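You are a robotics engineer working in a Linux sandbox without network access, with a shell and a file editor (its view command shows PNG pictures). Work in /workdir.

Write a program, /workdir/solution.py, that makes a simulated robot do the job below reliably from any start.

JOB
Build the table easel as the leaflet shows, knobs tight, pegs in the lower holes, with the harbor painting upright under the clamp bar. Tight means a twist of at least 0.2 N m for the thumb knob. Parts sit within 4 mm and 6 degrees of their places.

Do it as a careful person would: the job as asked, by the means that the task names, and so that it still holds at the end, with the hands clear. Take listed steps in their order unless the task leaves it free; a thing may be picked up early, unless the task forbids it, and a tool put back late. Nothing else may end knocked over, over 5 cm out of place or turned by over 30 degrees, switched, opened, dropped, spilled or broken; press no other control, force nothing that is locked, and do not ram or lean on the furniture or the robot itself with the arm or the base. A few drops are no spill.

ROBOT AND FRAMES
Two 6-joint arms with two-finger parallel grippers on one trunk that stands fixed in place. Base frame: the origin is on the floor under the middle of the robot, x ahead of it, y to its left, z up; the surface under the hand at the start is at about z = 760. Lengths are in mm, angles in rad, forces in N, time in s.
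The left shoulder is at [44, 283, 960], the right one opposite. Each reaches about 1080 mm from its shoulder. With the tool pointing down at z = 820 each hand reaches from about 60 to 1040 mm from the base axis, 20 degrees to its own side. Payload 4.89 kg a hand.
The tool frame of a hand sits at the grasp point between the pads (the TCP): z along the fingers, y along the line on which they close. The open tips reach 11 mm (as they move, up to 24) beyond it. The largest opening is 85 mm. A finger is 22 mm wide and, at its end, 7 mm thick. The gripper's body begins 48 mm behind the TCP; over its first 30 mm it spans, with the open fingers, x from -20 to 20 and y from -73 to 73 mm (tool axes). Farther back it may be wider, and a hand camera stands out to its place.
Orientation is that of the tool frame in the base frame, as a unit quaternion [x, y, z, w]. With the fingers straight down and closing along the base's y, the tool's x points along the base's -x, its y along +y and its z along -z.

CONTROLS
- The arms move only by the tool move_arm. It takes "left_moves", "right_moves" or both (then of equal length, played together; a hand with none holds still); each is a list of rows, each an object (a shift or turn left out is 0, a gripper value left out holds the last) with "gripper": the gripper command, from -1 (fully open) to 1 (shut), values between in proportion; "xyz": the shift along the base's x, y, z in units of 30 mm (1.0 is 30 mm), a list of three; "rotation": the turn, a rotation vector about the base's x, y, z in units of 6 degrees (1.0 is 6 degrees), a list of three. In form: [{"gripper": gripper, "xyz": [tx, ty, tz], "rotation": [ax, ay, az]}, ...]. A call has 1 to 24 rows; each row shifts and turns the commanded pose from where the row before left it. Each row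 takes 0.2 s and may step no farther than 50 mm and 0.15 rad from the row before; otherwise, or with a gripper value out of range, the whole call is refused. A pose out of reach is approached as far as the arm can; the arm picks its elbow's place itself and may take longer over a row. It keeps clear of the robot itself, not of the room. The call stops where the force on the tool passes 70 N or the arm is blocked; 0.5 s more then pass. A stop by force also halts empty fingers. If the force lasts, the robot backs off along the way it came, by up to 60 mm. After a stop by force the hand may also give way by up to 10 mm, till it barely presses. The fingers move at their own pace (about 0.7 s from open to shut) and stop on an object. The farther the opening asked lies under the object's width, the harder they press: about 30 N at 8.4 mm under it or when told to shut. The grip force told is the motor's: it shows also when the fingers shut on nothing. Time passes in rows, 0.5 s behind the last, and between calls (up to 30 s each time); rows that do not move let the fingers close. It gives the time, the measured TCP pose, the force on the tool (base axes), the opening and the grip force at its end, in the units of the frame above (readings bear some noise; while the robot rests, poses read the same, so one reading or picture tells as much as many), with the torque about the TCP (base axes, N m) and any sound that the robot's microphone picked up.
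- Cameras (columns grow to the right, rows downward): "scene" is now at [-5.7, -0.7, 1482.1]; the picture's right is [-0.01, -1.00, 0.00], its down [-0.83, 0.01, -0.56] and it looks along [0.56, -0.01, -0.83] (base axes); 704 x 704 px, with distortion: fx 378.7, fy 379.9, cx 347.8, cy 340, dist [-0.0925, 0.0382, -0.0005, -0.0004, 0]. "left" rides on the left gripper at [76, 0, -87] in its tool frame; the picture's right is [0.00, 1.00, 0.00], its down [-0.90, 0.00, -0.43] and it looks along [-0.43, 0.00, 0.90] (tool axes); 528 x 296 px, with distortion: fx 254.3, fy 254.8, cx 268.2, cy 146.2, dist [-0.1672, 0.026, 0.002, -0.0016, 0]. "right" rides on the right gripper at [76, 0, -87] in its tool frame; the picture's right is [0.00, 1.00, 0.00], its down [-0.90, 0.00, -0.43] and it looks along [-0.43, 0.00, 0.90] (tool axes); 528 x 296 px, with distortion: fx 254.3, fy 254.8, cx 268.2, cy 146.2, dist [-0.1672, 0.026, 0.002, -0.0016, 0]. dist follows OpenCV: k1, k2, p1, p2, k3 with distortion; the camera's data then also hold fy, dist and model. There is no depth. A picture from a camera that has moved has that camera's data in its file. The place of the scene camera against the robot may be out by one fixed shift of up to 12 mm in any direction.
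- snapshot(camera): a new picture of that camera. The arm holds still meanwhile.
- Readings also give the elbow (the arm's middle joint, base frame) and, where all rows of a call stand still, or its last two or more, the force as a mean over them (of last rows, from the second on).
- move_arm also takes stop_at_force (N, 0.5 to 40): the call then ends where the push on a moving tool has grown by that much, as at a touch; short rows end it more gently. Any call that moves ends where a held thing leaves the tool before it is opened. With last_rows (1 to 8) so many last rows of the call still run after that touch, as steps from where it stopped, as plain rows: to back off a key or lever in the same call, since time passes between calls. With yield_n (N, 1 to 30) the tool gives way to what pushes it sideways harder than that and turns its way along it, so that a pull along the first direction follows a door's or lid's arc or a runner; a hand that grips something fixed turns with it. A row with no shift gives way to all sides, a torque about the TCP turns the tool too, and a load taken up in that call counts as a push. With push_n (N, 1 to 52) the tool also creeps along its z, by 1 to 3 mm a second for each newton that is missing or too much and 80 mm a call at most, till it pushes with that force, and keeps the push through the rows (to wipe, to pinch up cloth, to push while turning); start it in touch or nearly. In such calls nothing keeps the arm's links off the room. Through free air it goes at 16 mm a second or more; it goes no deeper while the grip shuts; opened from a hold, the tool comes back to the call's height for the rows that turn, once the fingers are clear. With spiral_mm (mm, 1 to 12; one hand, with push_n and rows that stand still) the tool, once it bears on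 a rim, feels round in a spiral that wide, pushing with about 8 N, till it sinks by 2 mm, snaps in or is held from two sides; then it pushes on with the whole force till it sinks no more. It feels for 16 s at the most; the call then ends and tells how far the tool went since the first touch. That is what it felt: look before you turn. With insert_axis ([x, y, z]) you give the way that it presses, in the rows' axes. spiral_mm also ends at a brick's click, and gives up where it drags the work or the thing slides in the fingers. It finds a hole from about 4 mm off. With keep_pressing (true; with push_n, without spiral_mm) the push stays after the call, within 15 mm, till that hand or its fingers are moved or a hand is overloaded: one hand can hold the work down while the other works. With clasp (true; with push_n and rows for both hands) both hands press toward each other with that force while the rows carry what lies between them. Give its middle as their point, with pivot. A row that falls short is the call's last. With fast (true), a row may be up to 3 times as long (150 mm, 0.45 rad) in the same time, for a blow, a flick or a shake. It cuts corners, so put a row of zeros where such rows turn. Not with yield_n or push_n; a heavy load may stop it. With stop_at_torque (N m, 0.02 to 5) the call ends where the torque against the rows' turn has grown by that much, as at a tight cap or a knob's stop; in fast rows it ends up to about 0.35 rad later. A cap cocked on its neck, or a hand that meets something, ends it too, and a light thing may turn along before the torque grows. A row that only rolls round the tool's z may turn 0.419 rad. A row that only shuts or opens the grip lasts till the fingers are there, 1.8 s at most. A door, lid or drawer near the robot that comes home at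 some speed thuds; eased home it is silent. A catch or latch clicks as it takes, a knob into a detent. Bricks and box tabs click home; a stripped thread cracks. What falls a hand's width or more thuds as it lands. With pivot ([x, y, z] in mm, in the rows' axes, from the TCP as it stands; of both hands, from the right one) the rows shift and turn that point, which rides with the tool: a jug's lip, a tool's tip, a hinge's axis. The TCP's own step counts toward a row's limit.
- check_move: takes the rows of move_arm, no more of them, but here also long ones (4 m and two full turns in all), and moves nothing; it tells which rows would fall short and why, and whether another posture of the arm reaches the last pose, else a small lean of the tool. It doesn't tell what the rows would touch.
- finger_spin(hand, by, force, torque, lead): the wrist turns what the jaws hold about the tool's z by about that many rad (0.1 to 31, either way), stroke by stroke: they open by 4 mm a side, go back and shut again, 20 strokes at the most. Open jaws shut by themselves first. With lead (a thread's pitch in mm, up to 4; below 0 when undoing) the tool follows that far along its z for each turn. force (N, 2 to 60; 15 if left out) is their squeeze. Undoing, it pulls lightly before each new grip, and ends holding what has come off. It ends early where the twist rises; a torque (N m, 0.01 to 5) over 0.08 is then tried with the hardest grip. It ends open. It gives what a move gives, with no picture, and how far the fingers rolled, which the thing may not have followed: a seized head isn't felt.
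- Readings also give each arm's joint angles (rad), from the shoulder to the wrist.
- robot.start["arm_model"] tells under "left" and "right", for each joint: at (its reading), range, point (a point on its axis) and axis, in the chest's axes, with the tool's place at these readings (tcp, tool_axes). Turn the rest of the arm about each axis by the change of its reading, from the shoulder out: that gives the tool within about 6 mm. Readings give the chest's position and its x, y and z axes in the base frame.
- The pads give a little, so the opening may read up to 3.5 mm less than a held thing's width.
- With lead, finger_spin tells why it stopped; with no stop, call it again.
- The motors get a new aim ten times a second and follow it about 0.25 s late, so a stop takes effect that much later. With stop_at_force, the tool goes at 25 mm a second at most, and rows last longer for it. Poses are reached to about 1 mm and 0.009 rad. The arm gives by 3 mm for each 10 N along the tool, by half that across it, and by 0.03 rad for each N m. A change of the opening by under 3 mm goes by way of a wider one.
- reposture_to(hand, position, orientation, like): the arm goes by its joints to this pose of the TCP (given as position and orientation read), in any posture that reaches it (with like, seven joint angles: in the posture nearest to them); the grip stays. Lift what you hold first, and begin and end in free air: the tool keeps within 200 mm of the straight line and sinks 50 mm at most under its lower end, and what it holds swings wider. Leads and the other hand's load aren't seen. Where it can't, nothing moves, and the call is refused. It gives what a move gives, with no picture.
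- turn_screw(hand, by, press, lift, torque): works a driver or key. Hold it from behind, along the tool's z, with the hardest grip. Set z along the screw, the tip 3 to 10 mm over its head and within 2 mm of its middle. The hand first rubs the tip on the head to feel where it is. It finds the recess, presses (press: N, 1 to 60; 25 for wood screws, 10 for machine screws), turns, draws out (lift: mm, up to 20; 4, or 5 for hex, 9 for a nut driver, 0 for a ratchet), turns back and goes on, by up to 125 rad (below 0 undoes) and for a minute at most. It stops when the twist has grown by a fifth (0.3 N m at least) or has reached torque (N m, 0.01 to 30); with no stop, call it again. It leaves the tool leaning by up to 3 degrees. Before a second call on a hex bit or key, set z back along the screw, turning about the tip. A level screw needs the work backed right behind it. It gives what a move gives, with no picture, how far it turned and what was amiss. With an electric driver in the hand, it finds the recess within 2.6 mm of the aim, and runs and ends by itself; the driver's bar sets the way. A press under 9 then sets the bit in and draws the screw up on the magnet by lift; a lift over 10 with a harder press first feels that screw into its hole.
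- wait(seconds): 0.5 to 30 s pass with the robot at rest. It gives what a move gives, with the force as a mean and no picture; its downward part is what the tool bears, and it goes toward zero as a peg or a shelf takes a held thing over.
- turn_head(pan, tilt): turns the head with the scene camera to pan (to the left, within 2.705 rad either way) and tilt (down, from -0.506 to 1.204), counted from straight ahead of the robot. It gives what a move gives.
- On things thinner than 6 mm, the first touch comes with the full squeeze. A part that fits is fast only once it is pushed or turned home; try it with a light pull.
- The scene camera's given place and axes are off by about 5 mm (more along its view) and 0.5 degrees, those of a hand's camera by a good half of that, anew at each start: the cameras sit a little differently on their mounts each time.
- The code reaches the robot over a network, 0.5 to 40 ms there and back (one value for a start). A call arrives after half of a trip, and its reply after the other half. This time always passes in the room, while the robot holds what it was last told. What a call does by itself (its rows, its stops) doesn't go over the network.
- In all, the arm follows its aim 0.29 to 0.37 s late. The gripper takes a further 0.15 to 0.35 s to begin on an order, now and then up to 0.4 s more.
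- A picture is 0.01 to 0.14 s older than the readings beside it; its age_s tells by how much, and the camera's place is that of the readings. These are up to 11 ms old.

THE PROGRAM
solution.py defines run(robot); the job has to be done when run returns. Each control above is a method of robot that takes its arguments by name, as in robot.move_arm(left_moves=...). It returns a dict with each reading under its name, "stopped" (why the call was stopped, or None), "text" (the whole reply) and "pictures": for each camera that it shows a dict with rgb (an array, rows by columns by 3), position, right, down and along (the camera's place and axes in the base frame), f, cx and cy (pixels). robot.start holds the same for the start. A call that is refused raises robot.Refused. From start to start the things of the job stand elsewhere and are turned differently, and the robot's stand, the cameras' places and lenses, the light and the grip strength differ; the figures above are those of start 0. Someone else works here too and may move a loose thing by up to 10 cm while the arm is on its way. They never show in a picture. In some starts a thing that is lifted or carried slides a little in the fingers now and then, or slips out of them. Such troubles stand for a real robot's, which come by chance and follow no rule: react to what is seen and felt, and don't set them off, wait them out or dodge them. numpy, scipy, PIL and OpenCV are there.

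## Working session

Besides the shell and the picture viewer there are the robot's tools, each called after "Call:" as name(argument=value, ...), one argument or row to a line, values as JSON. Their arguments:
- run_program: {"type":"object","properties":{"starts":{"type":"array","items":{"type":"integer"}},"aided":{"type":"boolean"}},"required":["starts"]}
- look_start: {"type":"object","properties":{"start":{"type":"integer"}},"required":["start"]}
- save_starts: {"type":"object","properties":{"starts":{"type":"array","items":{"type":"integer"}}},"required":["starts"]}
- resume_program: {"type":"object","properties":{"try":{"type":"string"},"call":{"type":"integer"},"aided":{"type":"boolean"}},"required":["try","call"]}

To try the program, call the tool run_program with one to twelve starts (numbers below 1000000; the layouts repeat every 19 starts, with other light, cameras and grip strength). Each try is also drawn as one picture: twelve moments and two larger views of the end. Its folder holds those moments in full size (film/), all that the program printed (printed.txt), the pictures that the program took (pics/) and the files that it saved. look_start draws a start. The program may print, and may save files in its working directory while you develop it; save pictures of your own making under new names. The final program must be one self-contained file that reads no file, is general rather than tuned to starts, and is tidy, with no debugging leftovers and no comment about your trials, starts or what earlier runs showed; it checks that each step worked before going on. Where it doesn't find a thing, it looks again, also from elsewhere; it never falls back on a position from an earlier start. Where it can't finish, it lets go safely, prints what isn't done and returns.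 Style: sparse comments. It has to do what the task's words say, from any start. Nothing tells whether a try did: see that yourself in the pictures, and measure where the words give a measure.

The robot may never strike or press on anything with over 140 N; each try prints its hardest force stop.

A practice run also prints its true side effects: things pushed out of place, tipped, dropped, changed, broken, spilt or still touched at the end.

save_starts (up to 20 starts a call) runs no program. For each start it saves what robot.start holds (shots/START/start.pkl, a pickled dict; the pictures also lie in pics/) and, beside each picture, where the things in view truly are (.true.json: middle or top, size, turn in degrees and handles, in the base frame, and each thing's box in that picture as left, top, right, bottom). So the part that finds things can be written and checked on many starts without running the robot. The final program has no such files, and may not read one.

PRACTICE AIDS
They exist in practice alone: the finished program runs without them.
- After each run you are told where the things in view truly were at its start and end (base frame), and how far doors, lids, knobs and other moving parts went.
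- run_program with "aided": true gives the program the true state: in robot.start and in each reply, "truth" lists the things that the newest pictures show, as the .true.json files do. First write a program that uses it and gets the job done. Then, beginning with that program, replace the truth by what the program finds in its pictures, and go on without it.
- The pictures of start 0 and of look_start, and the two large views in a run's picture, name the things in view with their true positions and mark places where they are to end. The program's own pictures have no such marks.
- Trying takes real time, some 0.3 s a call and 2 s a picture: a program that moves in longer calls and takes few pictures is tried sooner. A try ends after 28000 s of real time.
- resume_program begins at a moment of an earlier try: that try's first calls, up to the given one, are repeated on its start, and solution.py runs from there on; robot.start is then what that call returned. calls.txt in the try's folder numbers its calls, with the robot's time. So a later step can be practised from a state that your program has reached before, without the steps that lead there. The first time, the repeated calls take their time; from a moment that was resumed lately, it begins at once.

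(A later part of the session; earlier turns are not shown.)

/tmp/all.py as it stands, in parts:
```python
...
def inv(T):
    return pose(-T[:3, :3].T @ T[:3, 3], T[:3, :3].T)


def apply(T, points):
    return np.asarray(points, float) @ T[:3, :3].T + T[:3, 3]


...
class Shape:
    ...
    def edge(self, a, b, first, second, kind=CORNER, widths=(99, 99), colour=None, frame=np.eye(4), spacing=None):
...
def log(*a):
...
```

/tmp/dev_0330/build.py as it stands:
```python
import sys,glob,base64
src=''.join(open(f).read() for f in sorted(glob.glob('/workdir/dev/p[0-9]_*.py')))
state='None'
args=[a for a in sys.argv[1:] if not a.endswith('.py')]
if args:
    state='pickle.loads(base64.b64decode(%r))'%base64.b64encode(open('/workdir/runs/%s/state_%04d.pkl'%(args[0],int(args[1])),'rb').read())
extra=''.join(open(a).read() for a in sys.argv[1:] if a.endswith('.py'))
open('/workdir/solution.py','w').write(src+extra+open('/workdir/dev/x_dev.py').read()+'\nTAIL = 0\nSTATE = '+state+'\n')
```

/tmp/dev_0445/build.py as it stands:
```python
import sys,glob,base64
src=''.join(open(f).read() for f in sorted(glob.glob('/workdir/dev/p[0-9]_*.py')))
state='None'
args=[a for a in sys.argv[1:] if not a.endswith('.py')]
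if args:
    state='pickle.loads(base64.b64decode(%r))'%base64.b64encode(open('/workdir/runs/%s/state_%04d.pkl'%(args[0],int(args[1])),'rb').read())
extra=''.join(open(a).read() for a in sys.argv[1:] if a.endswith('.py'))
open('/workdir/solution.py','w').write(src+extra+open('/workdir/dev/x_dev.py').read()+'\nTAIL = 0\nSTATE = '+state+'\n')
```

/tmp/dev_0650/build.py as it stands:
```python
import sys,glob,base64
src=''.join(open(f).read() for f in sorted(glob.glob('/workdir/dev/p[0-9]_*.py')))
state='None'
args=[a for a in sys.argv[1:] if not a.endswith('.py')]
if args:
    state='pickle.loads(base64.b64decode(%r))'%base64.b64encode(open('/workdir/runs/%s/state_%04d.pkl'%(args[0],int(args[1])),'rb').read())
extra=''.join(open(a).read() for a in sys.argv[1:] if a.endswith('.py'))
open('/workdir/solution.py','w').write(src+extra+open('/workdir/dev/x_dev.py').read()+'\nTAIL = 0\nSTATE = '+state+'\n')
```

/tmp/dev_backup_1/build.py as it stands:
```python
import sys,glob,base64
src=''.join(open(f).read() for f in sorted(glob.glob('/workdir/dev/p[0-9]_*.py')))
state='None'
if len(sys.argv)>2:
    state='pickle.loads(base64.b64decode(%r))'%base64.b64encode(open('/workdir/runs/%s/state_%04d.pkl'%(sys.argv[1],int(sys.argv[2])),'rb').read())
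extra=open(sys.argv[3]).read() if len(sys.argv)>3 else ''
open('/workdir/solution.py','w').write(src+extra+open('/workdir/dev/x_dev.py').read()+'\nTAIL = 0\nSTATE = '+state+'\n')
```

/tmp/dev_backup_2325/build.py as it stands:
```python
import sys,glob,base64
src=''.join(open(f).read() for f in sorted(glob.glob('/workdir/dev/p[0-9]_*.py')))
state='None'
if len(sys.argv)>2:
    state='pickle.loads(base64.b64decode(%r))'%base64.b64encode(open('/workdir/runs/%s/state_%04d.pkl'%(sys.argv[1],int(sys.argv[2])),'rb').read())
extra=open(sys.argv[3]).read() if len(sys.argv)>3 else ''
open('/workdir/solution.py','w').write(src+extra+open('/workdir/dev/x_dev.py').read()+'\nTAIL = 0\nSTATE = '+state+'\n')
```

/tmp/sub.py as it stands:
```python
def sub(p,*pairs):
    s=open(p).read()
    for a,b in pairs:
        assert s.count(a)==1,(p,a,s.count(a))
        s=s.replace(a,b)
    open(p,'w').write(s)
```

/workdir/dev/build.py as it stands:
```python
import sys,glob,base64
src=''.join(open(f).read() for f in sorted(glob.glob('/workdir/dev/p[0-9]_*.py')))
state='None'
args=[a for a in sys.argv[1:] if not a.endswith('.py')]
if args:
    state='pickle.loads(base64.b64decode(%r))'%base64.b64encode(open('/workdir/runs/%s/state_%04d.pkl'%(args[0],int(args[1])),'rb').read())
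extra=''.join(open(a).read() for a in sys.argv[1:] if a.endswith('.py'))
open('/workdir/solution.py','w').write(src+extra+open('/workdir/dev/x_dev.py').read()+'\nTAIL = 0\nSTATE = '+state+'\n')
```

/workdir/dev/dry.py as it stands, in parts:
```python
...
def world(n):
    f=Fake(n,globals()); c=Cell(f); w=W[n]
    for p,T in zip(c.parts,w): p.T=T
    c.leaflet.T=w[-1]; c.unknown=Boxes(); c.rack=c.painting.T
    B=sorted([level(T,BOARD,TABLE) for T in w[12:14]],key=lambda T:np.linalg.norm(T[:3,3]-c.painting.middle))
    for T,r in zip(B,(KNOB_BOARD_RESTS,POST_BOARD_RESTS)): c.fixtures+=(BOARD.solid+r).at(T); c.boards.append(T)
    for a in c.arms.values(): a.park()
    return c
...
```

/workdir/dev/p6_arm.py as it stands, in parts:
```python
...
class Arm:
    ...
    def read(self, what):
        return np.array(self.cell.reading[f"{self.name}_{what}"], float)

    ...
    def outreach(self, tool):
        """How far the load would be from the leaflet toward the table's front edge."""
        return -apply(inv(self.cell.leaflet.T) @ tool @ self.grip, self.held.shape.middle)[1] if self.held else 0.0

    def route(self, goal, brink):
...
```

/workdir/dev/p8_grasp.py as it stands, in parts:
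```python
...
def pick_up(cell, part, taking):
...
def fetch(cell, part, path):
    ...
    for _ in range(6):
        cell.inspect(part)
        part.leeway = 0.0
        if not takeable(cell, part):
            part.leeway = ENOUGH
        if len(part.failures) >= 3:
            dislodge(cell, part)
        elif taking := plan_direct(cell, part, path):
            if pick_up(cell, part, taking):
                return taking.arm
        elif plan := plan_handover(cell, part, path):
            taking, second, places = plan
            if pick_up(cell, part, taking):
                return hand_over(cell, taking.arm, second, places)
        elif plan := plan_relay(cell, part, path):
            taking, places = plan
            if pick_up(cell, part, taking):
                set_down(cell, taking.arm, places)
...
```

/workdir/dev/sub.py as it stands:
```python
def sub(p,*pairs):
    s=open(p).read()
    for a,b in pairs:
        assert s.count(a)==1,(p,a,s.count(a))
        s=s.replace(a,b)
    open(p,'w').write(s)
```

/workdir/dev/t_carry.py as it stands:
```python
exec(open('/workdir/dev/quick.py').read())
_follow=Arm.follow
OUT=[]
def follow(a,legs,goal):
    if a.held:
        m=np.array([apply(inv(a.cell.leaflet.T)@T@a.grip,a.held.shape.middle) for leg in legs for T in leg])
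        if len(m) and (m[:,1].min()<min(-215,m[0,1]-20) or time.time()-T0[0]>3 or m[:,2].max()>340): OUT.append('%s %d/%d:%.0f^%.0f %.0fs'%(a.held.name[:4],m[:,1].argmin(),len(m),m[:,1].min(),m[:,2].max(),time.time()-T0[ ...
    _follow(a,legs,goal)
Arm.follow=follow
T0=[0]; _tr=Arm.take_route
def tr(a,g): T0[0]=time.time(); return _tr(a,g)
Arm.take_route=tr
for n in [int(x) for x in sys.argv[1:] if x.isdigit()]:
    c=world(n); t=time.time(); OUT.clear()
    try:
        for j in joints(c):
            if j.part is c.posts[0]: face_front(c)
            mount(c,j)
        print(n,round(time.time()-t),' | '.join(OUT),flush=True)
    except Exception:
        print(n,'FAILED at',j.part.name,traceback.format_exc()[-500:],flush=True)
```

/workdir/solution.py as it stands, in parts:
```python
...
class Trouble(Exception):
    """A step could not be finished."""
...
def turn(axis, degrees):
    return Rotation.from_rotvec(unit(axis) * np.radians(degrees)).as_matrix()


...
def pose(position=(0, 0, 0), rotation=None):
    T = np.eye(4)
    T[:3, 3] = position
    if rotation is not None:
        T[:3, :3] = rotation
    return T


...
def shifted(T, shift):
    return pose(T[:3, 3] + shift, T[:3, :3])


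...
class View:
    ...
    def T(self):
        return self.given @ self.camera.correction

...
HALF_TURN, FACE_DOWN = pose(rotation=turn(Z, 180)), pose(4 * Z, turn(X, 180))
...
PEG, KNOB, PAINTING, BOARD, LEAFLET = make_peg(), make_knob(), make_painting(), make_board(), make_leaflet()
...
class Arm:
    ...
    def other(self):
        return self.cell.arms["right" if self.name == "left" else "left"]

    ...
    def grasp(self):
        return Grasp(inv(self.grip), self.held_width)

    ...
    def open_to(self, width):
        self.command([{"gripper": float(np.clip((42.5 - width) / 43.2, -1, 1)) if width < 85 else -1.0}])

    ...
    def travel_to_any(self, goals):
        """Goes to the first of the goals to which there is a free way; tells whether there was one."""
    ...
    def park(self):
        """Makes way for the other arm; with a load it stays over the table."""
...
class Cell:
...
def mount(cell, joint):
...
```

```bash
cd /workdir; export OMP_NUM_THREADS=1
python - <<'E'
exec(open('dev/sub.py').read())
sub('dev/p6_arm.py',
('''        """How far the load would be from the leaflet toward the table's front edge."""
        return -apply(inv(self.cell.leaflet.T) @ tool @ self.grip, self.held.shape.middle)[1] if self.held else 0.0
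''','''        """How far from the leaflet, toward the table's front edge, the load might land if it fell."""
        if not self.held:
            return 0.0
        _, ahead, up = apply(inv(self.cell.leaflet.T) @ tool @ self.grip, self.held.shape.middle)
        return 0.5 * max(0.0, up - 280) - ahead
'''))
E
timeout 570 python dev/t_carry.py 12 0 2 3 5 6 8 > /tmp/o1 & timeout 570 python dev/t_carry.py 14 18 9 10 11 15 16 > /tmp/o2; wait; cat /tmp/o1 /tmp/o2 | grep -v '^   [hs]'
```

```text
12 53 pain 50/68:-176^347 0s
0 45 peg 21/22:-230^111 0s
2 42 pain 33/37:-218^231 0s | top  0/22:-267^371 0s
3 61 pain 20/21:-214^252 5s
5 51 
6 46 
8 59 
14 55 pain 36/40:-225^273 2s | clam 7/52:-117^349 0s
18 47 pain 29/37:-155^376 0s | top  0/57:-257^348 0s
9 44 pain 33/37:-218^231 0s
10 53 
11 48 pain 39/49:-224^252 0s
15 49 
16 48 
```

```bash
cd /workdir; export OMP_NUM_THREADS=1
cat > dev/e_spot.py <<'E'

TODO = {}
_joints = joints
def joints(cell):
    steps = _joints(cell)[:7]
    pick = int(abs(cell.robot.start["left_position"][0]) * 10) % 2
    plans = [{1: ["gap"], 5: ["gap", "corner"], 6: ["end", "front"]}, {2: ["gap"], 5: ["end", "between"], 6: ["skew", "corner"]}][pick]
    for k, how in plans.items():
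        TODO[steps[k].part] = how
    return steps
_bring = bring
def bring(cell, joint, arm):
    part = joint.part
    if not TODO.get(part):
        return _bring(cell, joint, arm)
    how, L = TODO[part].pop(0), cell.leaflet.T
    board = min(cell.boards, key=lambda T: T[1, 3])
    B = cell.base.T if cell.base.T[1, 0] < 0 else cell.base.T @ HALF_TURN
    spot, yaw = {"gap": (apply(B, (139 + 6 * (part.shape is KNOB), -45, 18)), 0), "skew": (apply(B, (146, -50, 18)), 20), "end": (apply(board, (31, -50, 44)), 0),
                 "corner": (apply(board, (-115, -2, 40)), -90), "between": (apply(board, (-30, -68, 52)), -90), "front": (apply(B, (85, -33, 24)), 80)}[how]
    R = turn(Z, yaw) @ L[:3, :3] if part.shape is PEG else turn(Y, -35) @ part.T[:3, :3]
    goals = sorted((pose(spot - R @ part.shape.middle, R) @ S @ inv(arm.grip) for S in part.shape.symmetries), key=lambda T: round(T[2, 2], 2))[:1]
    arm.other.park()
    if not arm.travel_to_any([shifted(T, up * Z) for up in (0, 10, 20, 35) for T in goals]):
        log("NOT INJECTED", how)
        return _bring(cell, joint, arm)
    arm.held = None
    log("INJECTED DROP", how, part.name, part.middle)
    arm.open_to(arm.width + 8)
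    part.lost = True
    raise Trouble("injected")
review = lambda cell: None
E
python - <<'E'
exec(open('dev/sub.py').read())
sub('dev/p8_grasp.py',('''    if pick_up(cell, part, taking):
        near =''','''    log("pluck", part.name, taking.grasp.width, taking.worth)
    if pick_up(cell, part, taking):
        near ='''))
E
cat > /tmp/t.py <<'E'
exec(open('/workdir/dev/quick.py').read())
VERBOSE=('INJECTED DROP','NOT INJECTED')
exec(open('/workdir/dev/e_spot.py').read())
def refind(c,p): p.lost=False; p.T=HOME[p]
Cell.refind=refind
for pick in (0,1):
    c=world(pick*4); HOME={p:p.T for p in c.parts}; c.robot.start['left_position']=[.1*pick+.01]
    for j in joints(c): mount(c,j)
E
python /tmp/t.py && python dev/build.py dev/e_spot.py
```

```text
[49 0s] INJECTED DROP gap knob [ 638.24 -152.25  797.5 ]
Trying again: injected.
[185 0s] INJECTED DROP gap peg [ 637.3  -146.33  797.5 ]
Trying again: injected.
   travel right False 4 0 bring align
[205 0s] NOT INJECTED corner
[235 0s] INJECTED DROP end peg [ 628. -331.  804.]
Trying again: injected.
[258 0s] INJECTED DROP front peg [640.7  -91.12 803.5 ]
Trying again: injected.
[374 0s] INJECTED DROP gap knob [682.74 -90.09 796.84]
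Trying again: injected.
[481 0s] INJECTED DROP end peg [ 677.39 -279.51  804.  ]
Trying again: injected.
[502 0s] INJECTED DROP between peg [ 659.1  -218.59  812.  ]
Trying again: injected.
[554 0s] INJECTED DROP skew peg [677.71 -90.91 796.85]
Trying again: injected.
   travel right False 4 0 bring align
[575 0s] NOT INJECTED corner
```

```bash
cd /workdir; sed -i 's/(-115, -2, 40)), -90)/(-110, -3, 42)), 95)/' dev/e_spot.py; python dev/build.py dev/e_spot.py
```

```text
(no output)
```

Call:
run_program(
  starts=[57,59,60,62],
)

```text
start 57: the program ran to its end; ended at 2159 s after 895 calls; force stops 0; side effects: none; picture: runs/021_start57/film.png
truly, at the start (base frame, mm): easel base middle [660.0, -2.0, 779.0], turned -81.0 degrees; socket rail middle [752.0, 318.0, 796.0], turned -92.0 degrees; easel post middle [572.0, 324.0, 783.0], turned -92.0 degrees; stop peg middle [621.0, -364.0, 775.0], turned -90.0 degrees; easel post middle [625.0, 322.0, 783.0], turned -92.0 degrees; stop peg middle [621.0, -414.0, 775.0], turned -90.0 degrees; easel ledge middle [685.0, 320.0, 787.0], turned -92.0 degrees; harbor painting middle [736.0, -250.0, 782.0], turned -90.0 degrees; clamp bar middle [642.0, -250.0, 780.0], turned -90.0 degrees; top rail middle [583.0, -250.0, 787.0], turned -90.0 degrees; thumb knob middle [724.0, -518.0, 770.0], turned 167.0 degrees; thumb knob middle [644.0, -480.0, 770.0], turned -20.0 degrees; easel knob board middle [678.0, -300.0, 770.0], turned -90.0 degrees; watercolour set lid middle [934.0, -375.0, 779.0], turned to -0.0 degrees (shut 0.0, open 184.0); pocket watercolour set middle [935.0, -375.0, 768.0], turned -86.0 degrees; empty half pan middle [895.0, -485.0, 767.0], turned -108.0 degrees
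truly, at the end (base frame, mm): easel base middle [658.0, -2.0, 779.0], turned -81.0 degrees; socket rail middle [658.0, -3.0, 808.0], turned -80.0 degrees; easel post middle [674.0, 46.0, 912.0], turned 10.0 degrees; stop peg middle [673.0, -46.0, 860.0], turned 104.0 degrees; easel post middle [689.0, -44.0, 912.0], turned 9.0 degrees; stop peg middle [629.0, -148.0, 767.0], turned -87.0 degrees; easel ledge middle [685.0, 320.0, 787.0], turned -92.0 degrees; harbor painting middle [736.0, -250.0, 782.0], turned -90.0 degrees; clamp bar middle [657.0, -478.0, 767.0], turned -179.0 degrees; top rail middle [661.0, -357.0, 780.0], turned -180.0 degrees; thumb knob middle [641.0, 101.0, 802.0], turned 75.0 degrees; thumb knob middle [675.0, -106.0, 802.0], turned -1.0 degrees; easel post board middle [663.0, 321.0, 768.0], turned -92.0 degrees; easel knob board middle [678.0, -300.0, 770.0], turned -90.0 degrees
truly, parts that move: watercolour set lid turns from 0 (shut) to 184 (open) degrees: -0 at the start, -0 to -0 on the way, -0 at the end
0.64 len 943 d=[ 0.1 -0.7 -0.4] r=[-1.5 -0.1  0.1] 369.72 371.70
[817 1930s] plan top rail right 1.35 0.00 14.00 [ 0.   0.  26.8] r=[  0. 180.   0.]
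[821 1941s] last look top rail sup 0.87 weak 0.78 len 464 d=[-0.1  0.1 -0.2] r=[-0.1  0.1  0. ]
[825 1944s] last look top rail sup 0.85 weak 0.83 len 533 d=[-0.   0.2 -0. ] r=[-0.1 -0.2  0. ]
[827 1949s] descent None [1.6  0.27]
[829 1952s] shut 27.80 28 [ 0.4  0.1 -0.8]
[832 1955s] == checkpoint lifted top rail
[845 1985s] track peg sup 0.65 weak 0.57 len 341 d=[ 0.1 -0.4  0.2] r=[ 0.7 -0.4  0.1]
[845 1985s] rival peg sup 0.65 weak 0.57 len 340 d=[ 0.1 -0.4  0.2] r=[ 1.  -9.4  0. ] 117.96 120.27
[845 1985s] dislodge peg [ 625.2 -149.   766.7] r=[  3.2   4.7 -85.9]
Trying again: the peg cannot be grasped where it lies.
[846 2001s] == checkpoint trouble
[854 2020s] track base sup 0.71 weak 0.65 len 1515 d=[-0.1  0.2 -0.2] r=[0.  0.  0.2]
[854 2020s] track post sup 0.79 weak 0.74 len 702 d=[-0.2 -0.2  0.2] r=[ 0.  -0.1  0.1]
[861 2037s] track peg sup 0.68 weak 0.60 len 341 d=[-0.1  0.3 -0.3] r=[ 0.3 -0.5 -0.1]
[861 2037s] rival peg sup 0.69 weak 0.60 len 341 d=[-0.1  0.3 -0.3] r=[  0.6 -10.2  -0.3] 130.93 131.33
[861 2037s] dislodge peg [ 625.5 -148.8  766.4] r=[  3.    4.1 -86.1]
Trying again: the peg cannot be grasped where it lies.
[862 2051s] == checkpoint trouble
[870 2070s] track base sup 0.71 weak 0.68 len 1521 d=[ 0.1  0.2 -0.2] r=[ 0.  0. -0.]
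[870 2070s] track post sup 0.78 weak 0.74 len 709 d=[-0.  -0.1  0.1] r=[ 0.  -0.1  0.1]
[877 2087s] track peg sup 0.66 weak 0.61 len 347 d=[ 0.  -0.3  0.5] r=[-0.2 -0.5  0.1]
[877 2087s] rival peg sup 0.66 weak 0.60 len 344 d=[-0.  -0.3  0.5] r=[ -0.3 -18.5   0.3] 126.11 123.68
[877 2087s] dislodge peg [ 625.2 -148.9  766.9] r=[  2.6   3.9 -85.9]
Trying again: the peg cannot be grasped where it lies.
[878 2101s] == checkpoint trouble
[886 2120s] track base sup 0.71 weak 0.66 len 1488 d=[ 0.1 -0.1  0.1] r=[ 0.  0. -0.]
[886 2120s] track post sup 0.78 weak 0.73 len 719 d=[ 0.1 -0.   0. ] r=[-0.  -0.1  0.1]
[893 2137s] track peg sup 0.66 weak 0.59 len 347 d=[-0.   0.1 -0.2] r=[-0.4 -0.4  0.1]
[893 2137s] rival peg sup 0.66 weak 0.60 len 343 d=[-0.1  0.2 -0.2] r=[-0.2 -6.2 -0.1] 124.64 124.68
[893 2137s] dislodge peg [ 625.4 -148.8  766.7] r=[  1.9   3.9 -85.8]
Trying again: the peg cannot be grasped where it lies.
Giving up: the peg is not in its place.
[894 2153s] == checkpoint trouble
Not in place: ledge, top rail, clamp bar, painting, peg.
[895 2159s] cpu 277.62

start 59: the program ran to its end; ended at 3387 s after 1702 calls; force stops 0; side effects: none; picture: runs/021_start59/film.png
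truly, at the start (base frame, mm): easel base middle [755.0, 50.0, 779.0], turned -90.0 degrees; socket rail middle [816.0, 350.0, 796.0], turned -90.0 degrees; easel post middle [594.0, 272.0, 767.0], turned -87.0 degrees; stop peg middle [671.0, -314.0, 775.0], turned -90.0 degrees; easel post middle [690.0, 350.0, 783.0], turned -90.0 degrees; stop peg middle [671.0, -364.0, 775.0], turned -90.0 degrees; easel ledge middle [750.0, 350.0, 787.0], turned -90.0 degrees; harbor painting middle [786.0, -200.0, 782.0], turned -90.0 degrees; clamp bar middle [692.0, -200.0, 780.0], turned -90.0 degrees; top rail middle [596.0, -289.0, 776.0], turned 97.0 degrees; thumb knob middle [838.0, -308.0, 778.0], turned 41.0 degrees; thumb knob middle [743.0, -383.0, 778.0], turned 135.0 degrees; easel knob board middle [728.0, -250.0, 770.0], turned -90.0 degrees; easel post board middle [728.0, 350.0, 768.0], turned -90.0 degrees
truly, at the end (base frame, mm): easel base middle [752.0, 51.0, 779.0], turned -90.0 degrees; socket rail middle [753.0, 51.0, 808.0], turned -90.0 degrees; easel post middle [776.0, 96.0, 912.0], turned 0.0 degrees; stop peg middle [760.0, 6.0, 860.0], turned -84.0 degrees; easel post middle [776.0, 6.0, 912.0], turned 0.0 degrees; stop peg middle [709.0, -326.0, 776.0], turned 169.0 degrees; easel ledge middle [750.0, 350.0, 787.0], turned -90.0 degrees; harbor painting middle [786.0, -200.0, 782.0], turned -90.0 degrees; clamp bar middle [755.0, -435.0, 767.0], turned -180.0 degrees; top rail middle [596.0, -289.0, 776.0], turned 96.0 degrees; thumb knob middle [752.0, 156.0, 802.0], turned -179.0 degrees; thumb knob middle [751.0, -54.0, 802.0], turned 134.0 degrees; easel post board middle [728.0, 350.0, 768.0], turned -90.0 degrees; easel knob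 board middle [728.0, -250.0, 770.0], turned -90.0 degrees
truly, parts that move: watercolour set lid turns from 0 (shut) to 184 (open) degrees: -0 at the start, -0 to -0 on the way, -0 at the end
=[-0.2 -0.  -0.1] r=[-0.2  0.  -0.3]
[1591 3208s] last look peg sup 0.82 weak 0.69 len 179 d=[-0.  -0.1 -0.2] r=[-0.1  0.  -0.1]
[1596 3216s] descent None [0.56 0.32]
[1599 3220s] shut 42.60 43.39 [ 0.2  0.5 -0.3]
[1602 3223s] == checkpoint lifted peg
[1615 3246s] track peg sup 0.81 weak 0.75 len 341 d=[-0.4 -0.8  0.2] r=[ 2.7 -0.  -0.9]
[1615 3246s] rival peg sup 0.81 weak 0.73 len 340 d=[-0.4 -0.7  0.2] r=[ 3.1 -3.9 -1.2] 174.07 173.45
[1615 3246s] dislodge peg [ 711.1 -325.8  775.3] r=[  0.2   4.1 178.8]
[1615 3246s] pluck peg 43.39 4.81
[1615 3246s] plan peg right 4.81 0.23 12.00 [ 0.2  3.4 17.1] r=[176.6  17.2  -0.6]
[1619 3256s] last look peg sup 0.84 weak 0.71 len 156 d=[ 0.1  0.1 -0.1] r=[0.  0.  0.1]
[1623 3260s] last look peg sup 0.81 weak 0.64 len 179 d=[ 0.   0.1 -0.2] r=[-0.1  0.  -0.2]
[1626 3265s] descent None [0.92 0.26]
[1630 3270s] shut 42.80 43.39 [ 0.  -1.2 -0.1]
[1633 3274s] == checkpoint lifted peg
[1646 3297s] track peg sup 0.85 weak 0.73 len 343 d=[ 0.2 -0.2  0.7] r=[ 3.1 -0.6  1. ]
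[1646 3297s] rival peg sup 0.84 weak 0.73 len 341 d=[ 0.2 -0.2  0.7] r=[3.5 7.4 1.1] 187.67 185.50
[1646 3297s] dislodge peg [ 708.7 -327.1  775.3] r=[  -1.1   -4.4 -178.9]
[1646 3297s] pluck peg 43.38 4.80
[1646 3297s] plan peg right 4.80 0.25 12.00 [ 0.1  3.5 17.1] r=[176.3 -17.   -0.7]
[1650 3307s] last look peg sup 0.83 weak 0.74 len 165 d=[ 0.1  0.1 -0.1] r=[-0.1  0.  -0. ]
[1654 3310s] last look peg sup 0.82 weak 0.72 len 185 d=[-0.2  0.1 -0.1] r=[-0.1 -0.  -0. ]
[1656 3314s] descent None [1.76 0.12]
[1659 3318s] shut 42.80 43.38 [-0.4  0.4  0.1]
[1662 3322s] == checkpoint lifted peg
[1675 3345s] track peg sup 0.81 weak 0.70 len 341 d=[-0.3  0.   0.5] r=[ 2.6 -0.6  0.1]
[1675 3345s] rival peg sup 0.82 weak 0.69 len 341 d=[-0.3  0.   0.4] r=[3.3 2.3 0.1] 175.00 178.20
[1675 3345s] dislodge peg [ 710.1 -327.   775.4] r=[  -1.3   -4.  -179.8]
[1675 3345s] pluck peg 15.76 4.83
[1675 3345s] plan peg right 4.83 0.22 12.00 [ 1.5  4.  19.4] r=[136.9 114.6  -3.5]
[1679 3352s] last look peg sup 0.82 weak 0.71 len 170 d=[ 0.1 -0.2 -0.1] r=[0.3 0.  0.3]
[1683 3355s] last look peg sup 0.80 weak 0.71 len 200 d=[ 0.1 -0.1 -0.3] r=[ 0.4 -0.   0.2]
[1688 3363s] descent None [1.56 0.24]
[1691 3366s] shut 14.60 15.76 [ 0.1 -0.1  0.1]
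[1694 3370s] == checkpoint lifted peg
Trying again: the peg could not be taken.
Giving up: the peg is not in its place.
[1701 3383s] == checkpoint trouble
Not in place: ledge, top rail, clamp bar, painting, peg.
[1702 3386s] cpu 343.89

start 60: the program ran to its end; ended at 2896 s after 1386 calls; force stops 0; side effects: none; picture: runs/021_start60/film.png
truly, at the start (base frame, mm): easel base middle [667.0, 13.0, 779.0], turned -90.0 degrees; socket rail middle [746.0, 327.0, 796.0], turned -92.0 degrees; easel post middle [566.0, 332.0, 783.0], turned -92.0 degrees; stop peg middle [621.0, -364.0, 775.0], turned -90.0 degrees; easel post middle [620.0, 331.0, 783.0], turned -92.0 degrees; stop peg middle [621.0, -414.0, 775.0], turned -90.0 degrees; easel ledge middle [680.0, 329.0, 787.0], turned -92.0 degrees; harbor painting middle [736.0, -250.0, 782.0], turned -90.0 degrees; clamp bar middle [642.0, -250.0, 780.0], turned -90.0 degrees; top rail middle [583.0, -250.0, 787.0], turned -90.0 degrees; thumb knob middle [763.0, -527.0, 770.0], turned 125.0 degrees; thumb knob middle [657.0, -522.0, 770.0], turned 89.0 degrees; easel knob board middle [678.0, -300.0, 770.0], turned -90.0 degrees; easel post board middle [658.0, 330.0, 768.0], turned -92.0 degrees; empty half pan middle [895.0, -485.0, 767.0], turned -108.0 degrees; watercolour set lid middle [934.0, -375.0, 779.0], turned to -0.0 degrees (shut 0.0, open 184.0)
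truly, at the end (base frame, mm): easel base middle [666.0, 11.0, 779.0], turned -91.0 degrees; socket rail middle [667.0, 11.0, 808.0], turned -91.0 degrees; easel post middle [691.0, 56.0, 912.0], turned 0.0 degrees; stop peg middle [641.0, -371.0, 776.0], turned -81.0 degrees; easel post middle [690.0, -34.0, 912.0], turned -1.0 degrees; stop peg middle [621.0, -414.0, 775.0], turned -90.0 degrees; easel ledge middle [680.0, 329.0, 787.0], turned -92.0 degrees; harbor painting middle [736.0, -250.0, 782.0], turned -90.0 degrees; clamp bar middle [642.0, -250.0, 780.0], turned -90.0 degrees; top rail middle [583.0, -250.0, 787.0], turned -90.0 degrees; thumb knob middle [664.0, -94.0, 802.0], turned 116.0 degrees; thumb knob middle [667.0, 116.0, 802.0], turned 27.0 degrees; easel post board middle [658.0, 329.0, 768.0], turned -92.0 degrees; easel knob board middle [678.0, -300.0, 770.0], turned -90.0 degrees
truly, parts that move: watercolour set lid turns from 0 (shut) to 184 (open) degrees: -0 at the start, -0 to -0 on the way, -0 at the end
.67 len 168 d=[ 0.2 -0.3 -0.2] r=[0.  0.  0.2]
[1268 2696s] last look peg sup 0.72 weak 0.62 len 192 d=[-0.2  0.4 -0.2] r=[-0.1 -0.   0.2]
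[1270 2700s] descent None [1.06 0.2 ]
[1275 2706s] shut 42.80 43.40 [0.2 0.2 0.1]
[1278 2710s] == checkpoint lifted peg
[1292 2735s] track peg sup 0.63 weak 0.53 len 344 d=[0.6 1.  0.2] r=[1.  0.9 0. ]
[1292 2735s] rival peg sup 0.65 weak 0.53 len 344 d=[0.7 1.  0.3] r=[0.9 0.4 0. ] 114.48 119.39
[1292 2735s] dislodge peg [ 637.9 -370.2  776. ] r=[ -1.4  -0.5 -78.5]
[1292 2735s] pluck peg 43.21 4.90
[1292 2735s] plan peg right 4.90 0.22 12.00 [ 0.4  2.5 17.1] r=[-178.7  -13.3    1.8]
[1297 2749s] last look peg sup 0.62 weak 0.58 len 160 d=[-0.1 -0.2 -0.1] r=[-0.2  0.  -0.2]
[1301 2753s] last look peg sup 0.69 weak 0.59 len 183 d=[-0.1 -0.1 -0.2] r=[-0.1 -0.  -0.1]
[1306 2760s] descent None [0.85 0.2 ]
[1311 2766s] shut 42.80 43.21 [-0.2  0.4 -0.3]
[1314 2770s] == checkpoint lifted peg
[1328 2795s] track peg sup 0.62 weak 0.48 len 360 d=[0.6 1.2 0.4] r=[-0.1 -0.7 -0.1]
[1328 2795s] rival peg sup 0.62 weak 0.49 len 360 d=[0.6 1.1 0.4] r=[-0.2  0.6 -0.1] 113.61 116.31
[1328 2795s] dislodge peg [ 637.4 -369.7  775.9] r=[ -2.   -0.7 -78.5]
[1328 2795s] pluck peg 43.21 4.91
[1328 2795s] plan peg right 4.91 0.21 12.00 [ 0.6  2.4 17.1] r=[-178.4  -13.2    2.5]
[1333 2807s] last look peg sup 0.59 weak 0.55 len 158 d=[-0.2 -0.1 -0.1] r=[0.  0.  0.1]
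[1337 2811s] last look peg sup 0.67 weak 0.53 len 185 d=[-0.   0.3 -0.3] r=[ 0.  -0.   0.1]
[1342 2818s] descent None [1.4  0.23]
[1345 2822s] shut 42.80 43.21 [1.2 0.5 3.3]
[1348 2826s] == checkpoint lifted peg
[1362 2851s] track peg sup 0.62 weak 0.47 len 361 d=[ 0.4 -0.6  0.4] r=[ 0.6  0.1 -0.2]
[1362 2851s] rival peg sup 0.63 weak 0.47 len 361 d=[ 0.4 -0.6  0.4] r=[ 0.5 10.5  0. ] 115.02 117.55
[1362 2851s] dislodge peg [ 636.8 -369.6  775.9] r=[ -1.6  -0.9 -78.9]
[1362 2851s] pluck peg 43.37 4.89
[1362 2851s] plan peg right 4.89 0.23 12.00 [ 0.3  2.5 17. ] r=[-178.7   17.3    2.5]
[1367 2863s] last look peg sup 0.70 weak 0.62 len 165 d=[-0.4  0.  -0.1] r=[-0.1  0.   0. ]
[1371 2866s] last look peg sup 0.68 weak 0.56 len 192 d=[ 0.  -0.1 -0.2] r=[-0.  -0.   0.2]
[1373 2870s] descent None [1.16 0.44]
[1375 2873s] shut 43.10 43.37 [1.  0.1 1.5]
[1378 2877s] == checkpoint lifted peg
Trying again: the peg could not be taken.
Giving up: the peg is not in its place.
[1385 2891s] == checkpoint trouble
Not in place: ledge, top rail, clamp bar, painting, peg, peg.
[1386 2896s] cpu 298.81

start 62: the program ran to its end; ended at 2350 s after 1015 calls; force stops 0; side effects: none; picture: runs/021_start62/film.png
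truly, at the start (base frame, mm): easel base middle [714.0, 42.0, 779.0], turned -91.0 degrees; socket rail middle [804.0, 339.0, 796.0], turned -94.0 degrees; easel post middle [625.0, 352.0, 783.0], turned -94.0 degrees; stop peg middle [663.0, -316.0, 775.0], turned -92.0 degrees; easel post middle [678.0, 348.0, 783.0], turned -94.0 degrees; stop peg middle [662.0, -366.0, 775.0], turned -92.0 degrees; easel ledge middle [738.0, 344.0, 787.0], turned -94.0 degrees; harbor painting middle [782.0, -205.0, 782.0], turned -92.0 degrees; clamp bar middle [688.0, -202.0, 780.0], turned -92.0 degrees; top rail middle [629.0, -200.0, 787.0], turned -92.0 degrees; thumb knob middle [667.0, -478.0, 770.0], turned 54.0 degrees; thumb knob middle [750.0, -481.0, 770.0], turned 55.0 degrees; easel knob board middle [722.0, -253.0, 770.0], turned -92.0 degrees; easel post board middle [716.0, 345.0, 768.0], turned -94.0 degrees
truly, at the end (base frame, mm): easel base middle [713.0, 43.0, 779.0], turned -92.0 degrees; socket rail middle [713.0, 44.0, 808.0], turned -92.0 degrees; easel post middle [738.0, 88.0, 912.0], turned -2.0 degrees; stop peg middle [720.0, -2.0, 860.0], turned -81.0 degrees; easel post middle [736.0, -2.0, 912.0], turned -2.0 degrees; stop peg middle [722.0, 88.0, 860.0], turned 179.0 degrees; easel ledge middle [738.0, 344.0, 787.0], turned -94.0 degrees; harbor painting middle [782.0, -204.0, 782.0], turned -92.0 degrees; clamp bar middle [709.0, -434.0, 767.0], turned 180.0 degrees; top rail middle [629.0, -199.0, 787.0], turned -92.0 degrees; thumb knob middle [717.0, 148.0, 802.0], turned 93.0 degrees; thumb knob middle [710.0, -62.0, 802.0], turned 53.0 degrees; easel post board middle [716.0, 345.0, 768.0], turned -94.0 degrees; easel knob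 board middle [722.0, -252.0, 770.0], turned -92.0 degrees
truly, parts that move: watercolour set lid turns from 0 (shut) to 184 (open) degrees: -0 at the start, -0 to -0 on the way, -0 at the end
descent None [0.46 0.4 ]
[874 2062s] shut 14.60 15 [-0.5  0.2 -0.3]
[877 2065s] == checkpoint lifted peg
[888 2092s] grip peg sup 0.58 weak 0.43 len 368 d=[ 0.1  0.4 -0.7] r=[-0.3 -0.   0.1]
[893 2101s] grip peg sup 0.54 weak 0.43 len 377 d=[ 0.  -0.   0.1] r=[-0.3  0.   0.1]
[899 2111s] descent None [1.13 0.31]
[904 2117s] shut 14.70 15 [0.5 0.7 0.1]
[911 2142s] INJECTED DROP front peg [678.47 -41.32 812.87]
Trying again: injected.
[913 2144s] == checkpoint trouble
[940 2207s] refind peg None [681.5 -41.3 775. ] r=[ 0. -0. 90.] None
[940 2207s] refind peg sup 0.75 weak 0.71 len 611 d=[-0.6  9.7 12.4] r=[  -4.    -4.  -102.1] 275.97
[940 2207s] 
[948 2228s] track peg sup 0.72 weak 0.63 len 353 d=[ 0.2 -0.1 -0.2] r=[-0.1 -0.1 -0.6]
[948 2228s] rival peg sup 0.72 weak 0.64 len 352 d=[ 0.3 -0.1 -0.2] r=[ 0.1 10.  -0.4] 148.40 148.41
[954 2238s] track base sup 0.71 weak 0.69 len 1880 d=[ 0.1  0.2 -0.2] r=[-0.  -0.  -0.1]
[954 2238s] track post sup 0.80 weak 0.75 len 711 d=[-0.  -0.3  0.2] r=[ 0.  -0.1  0.1]
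[962 2257s] track peg sup 0.74 weak 0.66 len 352 d=[ 0.  -0.  -0.1] r=[-0.2 -0.3  0.1]
[962 2257s] rival peg sup 0.73 weak 0.65 len 355 d=[ 0.1 -0.  -0.1] r=[0.  6.3 0.2] 153.44 153.96
[962 2257s] plan peg left -1.98 1.20 6.00 [  0.  -19.2  23.3] r=[-119.3  119.3   15.7]
[968 2274s] last look peg sup 0.72 weak 0.60 len 165 d=[ 0.2  0.5 -0. ] r=[-0.3  0.   0. ]
[972 2278s] last look peg sup 0.70 weak 0.54 len 182 d=[ 0.2  0.3 -0.1] r=[-0.4  0.   0. ]
[977 2286s] descent None [0.73 0.19]
[981 2290s] shut 14.90 15 [ 0.5  0.1 -0.7]
[984 2294s] == checkpoint lifted peg
[992 2314s] grip peg sup 0.62 weak 0.58 len 263 d=[-1.9 -0.5 -0.6] r=[-0.6  0.2 -0.3]
[992 2314s] still post sup 0.84 weak 0.82 len 405 d=[-0.6  0.2  0. ] r=[ 0. -0. -0.]
[992 2314s] align 1.50 [-0.2  -1.22 41.61] 0.82
[997 2318s] grip peg sup 0.61 weak 0.60 len 254 d=[-0.2 -0.  -0.2] r=[-0.3  0.  -0.3]
[997 2318s] still post sup 0.82 weak 0.80 len 413 d=[ 0.   0.  -0.2] r=[ 0. -0. -0.]
[997 2318s] align 0.24 [-0.49 -0.19  9.2 ] 0.60
[998 2320s] == checkpoint aligned peg
[1003 2327s] enter [ 0.08 -0.75 -7.97] [ 0.7 -1.1 -0.3] [-0.02  0.01  0.02]
[1005 2331s] home stopped [-0.3  -0.41 -0.16] [-1.3 -0.1 -0.9] [ 0.03  0.05 -0.02]
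[1011 2337s] seat peg sup 0.62 weak 0.60 len 195 d=[ 0.6  0.2 -1.1] r=[-0.5  0.  -0.4]
[1011 2337s] result [ 0.62 -1.13 -0.15] 0.66
[1012 2338s] == checkpoint end
[1013 2339s] == checkpoint trouble
Not in place: ledge, top rail, clamp bar, painting.
[1015 2349s] cpu 230.98
```

```bash
cd /workdir; cp dev/final_v1.py solution.py; for s in 57 59 60 62; do echo "== $s"; awk '/INJECTED/{f=1} f' runs/021_start$s/printed.txt | grep -E "INJECT|Trying|dislodge|pluck|plan (peg|knob|clamp|top)|descent|shut|nudge|result|ease|STOP" | sed -E 's/^\[([0-9]+) [0-9]+s\]/\1/; s/ +/ /g' | awk '{ if ($2=="plan") printf "%s plan %s %s %s %s %s; ", $1,$3,$4,$5,$6,$7; else if ($2=="descent") printf "%s %s %s; ", $3,$4,$5; else if ($2=="shut") print "shut",$3,$4; else if ($1!="Trying" || $3!="injected.") print substr($0,1,80)}' | head -34; done
```

```text
== 57
218 INJECTED DROP gap knob [ 637.65 -152.37 796.78]
276 plan knob left -0.15 1.00 14.00; None [0.64 0.25]; shut 27.40 26
325 result [-1.51 -1.47 0.3 ] 0.04
None [1.57 0.33]; shut 22.20 22
389 result [ 0.05 -0.16 -0.51] 1.01
None [1.16 0.13]; shut 22.20 22
453 result [-0.63 0.28 -0.46] 0.99
469 plan peg right 1.65 1.20 14.00; None [0.49 0.28]; shut 14.80 15
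488 INJECTED DROP end peg [ 629.32 -329.1 803.2 ]
537 plan peg right -1.22 0.43 6.00; None [1.06 0.06]; shut 14.40 15
558 INJECTED DROP between peg [ 611.01 -270.04 813.79]
609 dislodge peg [ 611.2 -260.4 774.9] r=[ 2.4 8.2 176.3]
616 plan clamp bar right 1.37 1.38; None [1.01 0.25]; shut 41.20 40.80
647 dislodge peg [ 611.1 -260. 774.7] r=[ 2.1 4.4 177.3]
647 pluck peg 42.67 4.68
647 plan peg right 4.68 0.26 12.00; None [0.76 0.21]; shut 41.90 42.67
680 plan peg right 0.37 0.43 14.00; None [1.22 0.31]; shut 15.00 15
725 result [-0.8 -1.31 -0.05] 0.56
742 plan peg right 0.73 0.70 14.00; None [0.69 0.19]; shut 15.00 15
764 INJECTED DROP skew peg [ 632.73 -154.7 796.64]
811 dislodge peg [ 625.6 -148.8 766.5] r=[ 2.9 5.6 -86. ]
817 plan top rail right 1.35 0.00; None [1.6 0.27]; shut 27.80 28
845 dislodge peg [ 625.2 -149. 766.7] r=[ 3.2 4.7 -85.9]
Trying again: the peg cannot be grasped where it lies.
861 dislodge peg [ 625.5 -148.8 766.4] r=[ 3. 4.1 -86.1]
Trying again: the peg cannot be grasped where it lies.
877 dislodge peg [ 625.2 -148.9 766.9] r=[ 2.6 3.9 -85.9]
Trying again: the peg cannot be grasped where it lies.
893 dislodge peg [ 625.4 -148.8 766.7] r=[ 1.9 3.9 -85.8]
Trying again: the peg cannot be grasped where it lies.
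== 59
172 INJECTED DROP gap knob [708.68 -94.95 797.5 ]
231 dislodge knob [705.7 -96.6 773.7] r=[ 67.5 -71.3 -76.1]
231 pluck knob 22.21 3.57
231 plan knob right 3.57 1.09 12.00; None [1.51 0.25]; shut 21.30 22.21
268 plan knob right 1.73 3.00 14.00; None [0.61 0.22]; shut 16.20 14.60
None [0.83 0.2; shut 27.10 26
346 result [-1.6 -3.42 -0.22] 0.03
364 plan knob right 1.79 0.00 14.00; None [1.16 0.47]; shut 27.10 26
416 result [-0.08 -3.45 -2.43] 0.06
None [1.22 0.32]; shut 22.00 22
478 result [ 1.1 -0.22 -0.34] 0.85
None [0.86 0.29]; shut 22.00 22
542 result [-0.1 0.39 -2.52] 0.73
559 plan peg right 1.71 0.43 14.00; None [1.08 0.38]; shut 14.80 15
579 INJECTED DROP gap peg [705.56 -87.89 795.07]
631 dislodge peg [685.3 -87.8 766.6] r=[ -1. -0.6 -90.5]
631 pluck peg 42.10 3.82
631 plan peg right 3.82 0.83 12.00; None [1.48 0.17]; shut 42.20 42.10
662 plan peg right 1.80 0.43 14.00; None [2.1 0.32]; shut 14.80 15
682 INJECTED DROP corner peg [ 724.15 -141.13 802.08]
733 dislodge peg [ 724.6 -148.8 775.6] r=[2.4 4.2 5.3]
740 plan clamp bar right 1.37 0.00; None [1.8 0.21]; shut 40.80 40.80
773 dislodge peg [ 724.4 -148.6 775.3] r=[0.7 3.9 4.8]
773 pluck peg 42.79 4.12
773 plan peg right 4.12 0.62 12.00; None [0.65 0.33]; shut 42.60 42.79
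806 plan peg right 0.96 0.43 14.00; None [1.64 0.38]; shut 14.90 15
858 result [ 0.56 -1.79 -0.58] 1.89
874 plan peg right 1.73 0.70 14.00; None [1.32 0.19]; shut 14.90 15
896 INJECTED DROP end peg [ 677.06 -280.18 804.94]
943 plan peg right 1.35 0.70 14.00; stopped [4.92 0.32]; 966 plan peg right 0.49 0.70 14.00; stopped [3.81 0.23]; 989 plan peg left -0.39 0.43 14.00; stopped [3.81 0.37]; 1013 dislodge peg [ 670. -280.4 775.3] r=[ 1.6 1.4 -92.3]
1013 pluck peg 42.43 4.23
1013 plan peg right 4.23 0.73 12.00; None [0.7 0.25]; shut 42.20 42.43
1046 dislodge peg [ 706.7 -326.2 775.3] r=[ 1.7 3.6 178.9]
1046 pluck peg 43.39 4.84
== 60
152 INJECTED DROP gap knob [ 622.8 -131.49 798.27]
209 plan knob right 1.55 4.00 14.00; None [0.96 0.19]; shut 27.50 26
None [0.39 0.1; shut 26.60 26
289 result [ 0.3 -0.5 -1.95] 0.03
308 plan knob right 1.76 0.00 14.00; None [0.87 0.2; shut 27.10 26
358 result [ 1.12 -2.17 0.57] 0.01
None [0.47 0.39]; shut 22.00 22
425 result [ 1.8 -0.01 -2.04] 1.03
None [1.69 0.24]; shut 22.00 22
484 result [ 0.3 0.35 -1.31] 0.86
501 plan peg right 1.68 0.43 14.00; None [0.83 0.13]; shut 15.00 15
524 INJECTED DROP gap peg [ 619.09 -127.07 798.49]
574 plan peg right 0.82 0.43 14.00; None [1.81 0.53]; shut 0.00 15
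602 plan peg right -0.32 0.00 14.00; None [1.82 0.34]; shut 0.00 15
628 plan peg left 0.04 1.20 14.00; None [1.3 0.33]; shut 0.10 15
653 dislodge peg [ 619.7 -127.6 777.7] r=[ 14.9 26.7 -92.8]
653 pluck peg 43.13 3.66
653 plan peg right 3.66 1.05 12.00; None [0.5 0.43]; shut 17.90 43.13
719 dislodge peg [ 648.6 -371. 775.9] r=[ -3.9 -3.2 -90.2]
719 pluck peg 43.34 4.90
719 plan peg right 4.90 0.22 12.00; None [1.13 0.32]; shut 42.90 43.34
749 dislodge peg [ 638.1 -368.6 776. ] r=[ -3.7 -3.1 -87.9]
749 pluck peg 43.41 4.90
749 plan peg right 4.90 0.22 12.00; None [0.81 0.29]; shut 42.60 43.41
Trying again: the peg could not be taken.
788 dislodge peg [ 636.4 -369.1 776.4] r=[ -3.5 -2.5 -88.5]
788 pluck peg 43.21 4.91
788 plan peg right 4.91 0.20 12.00; None [1.28 0.23]; shut 42.70 43.21
818 dislodge peg [ 638.8 -369.7 776. ] r=[ -3.1 -2.2 -86.3]
818 pluck peg 43.45 4.88
818 plan peg right 4.88 0.24 12.00; None [1.55 0.37]; shut 42.60 43.45
852 dislodge peg [ 637.3 -369.8 776.3] r=[ -3.1 -2. -86.9]
852 pluck peg 43.06 4.89
852 plan peg right 4.89 0.22 12.00; None [0.86 0.42]; shut 42.50 43.06
== 62
156 INJECTED DROP gap knob [ 664.01 -101.48 796.88]
214 plan knob left 0.57 1.00 14.00; None [2.52 0.21]; shut 27.40 26
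269 result [-1.12 -0.42 -0.39] 0.02
290 plan knob right 1.78 0.00 14.00; None [1.54 0.13]; shut 27.20 26
341 result [-0.08 -2.19 -0.86] 0.03
None [1.79 0.22]; shut 21.80 22
406 result [ 1.08 -0.2 -1.14] 0.87
None [0.7 0.35]; shut 21.90 22
465 result [ 0.17 0.24 -0.26] 0.78
480 plan peg right 1.25 0.43 14.00; None [0.93 0.17]; shut 14.80 15
500 INJECTED DROP gap peg [663.01 -93.07 796.88]
550 dislodge peg [660.5 -92.7 767. ] r=[ 5.4 3.4 -91.3]
550 pluck peg 42.34 2.76
550 plan peg right 2.76 0.76 12.00; None [1.07 0.2; shut 42.00 42.34
581 plan peg right 0.86 0.43 14.00; None [0.85 0.4; shut 14.80 15
602 INJECTED DROP corner peg [ 721.77 -139.94 802.5 ]
654 dislodge peg [ 721.3 -144.1 774.7] r=[3. 0.8 6.7]
661 plan clamp bar right 1.38 0.00; None [1.18 0.24]; shut 41.30 40.80
691 dislodge peg [ 720.8 -144.5 775.7] r=[0.5 0.7 6.2]
691 pluck peg 43.45 4.47
691 plan peg right 4.47 0.27 12.00; None [1.44 0.49]; shut 42.90 43.45
723 plan peg right 0.37 0.43 14.00; None [0.69 0.52]; shut 14.90 15
772 result [-0.64 -1.26 -0.24] 0.65
790 plan peg right 1.64 0.70 14.00; None [0.66 0.48]; shut 14.90 15
806 INJECTED DROP end peg [ 671.89 -280.39 803.78]
859 plan peg right 1.36 4.00 14.00; None [0.46 0.4; shut 14.60 15
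None [1.13 0.31]; shut 14.70 15
911 INJECTED DROP front peg [678.47 -41.32 812.87]
962 plan peg left -1.98 1.20 6.00; None [0.73 0.19]; shut 14.90 15
1011 result [ 0.62 -1.13 -0.15] 0.66
```

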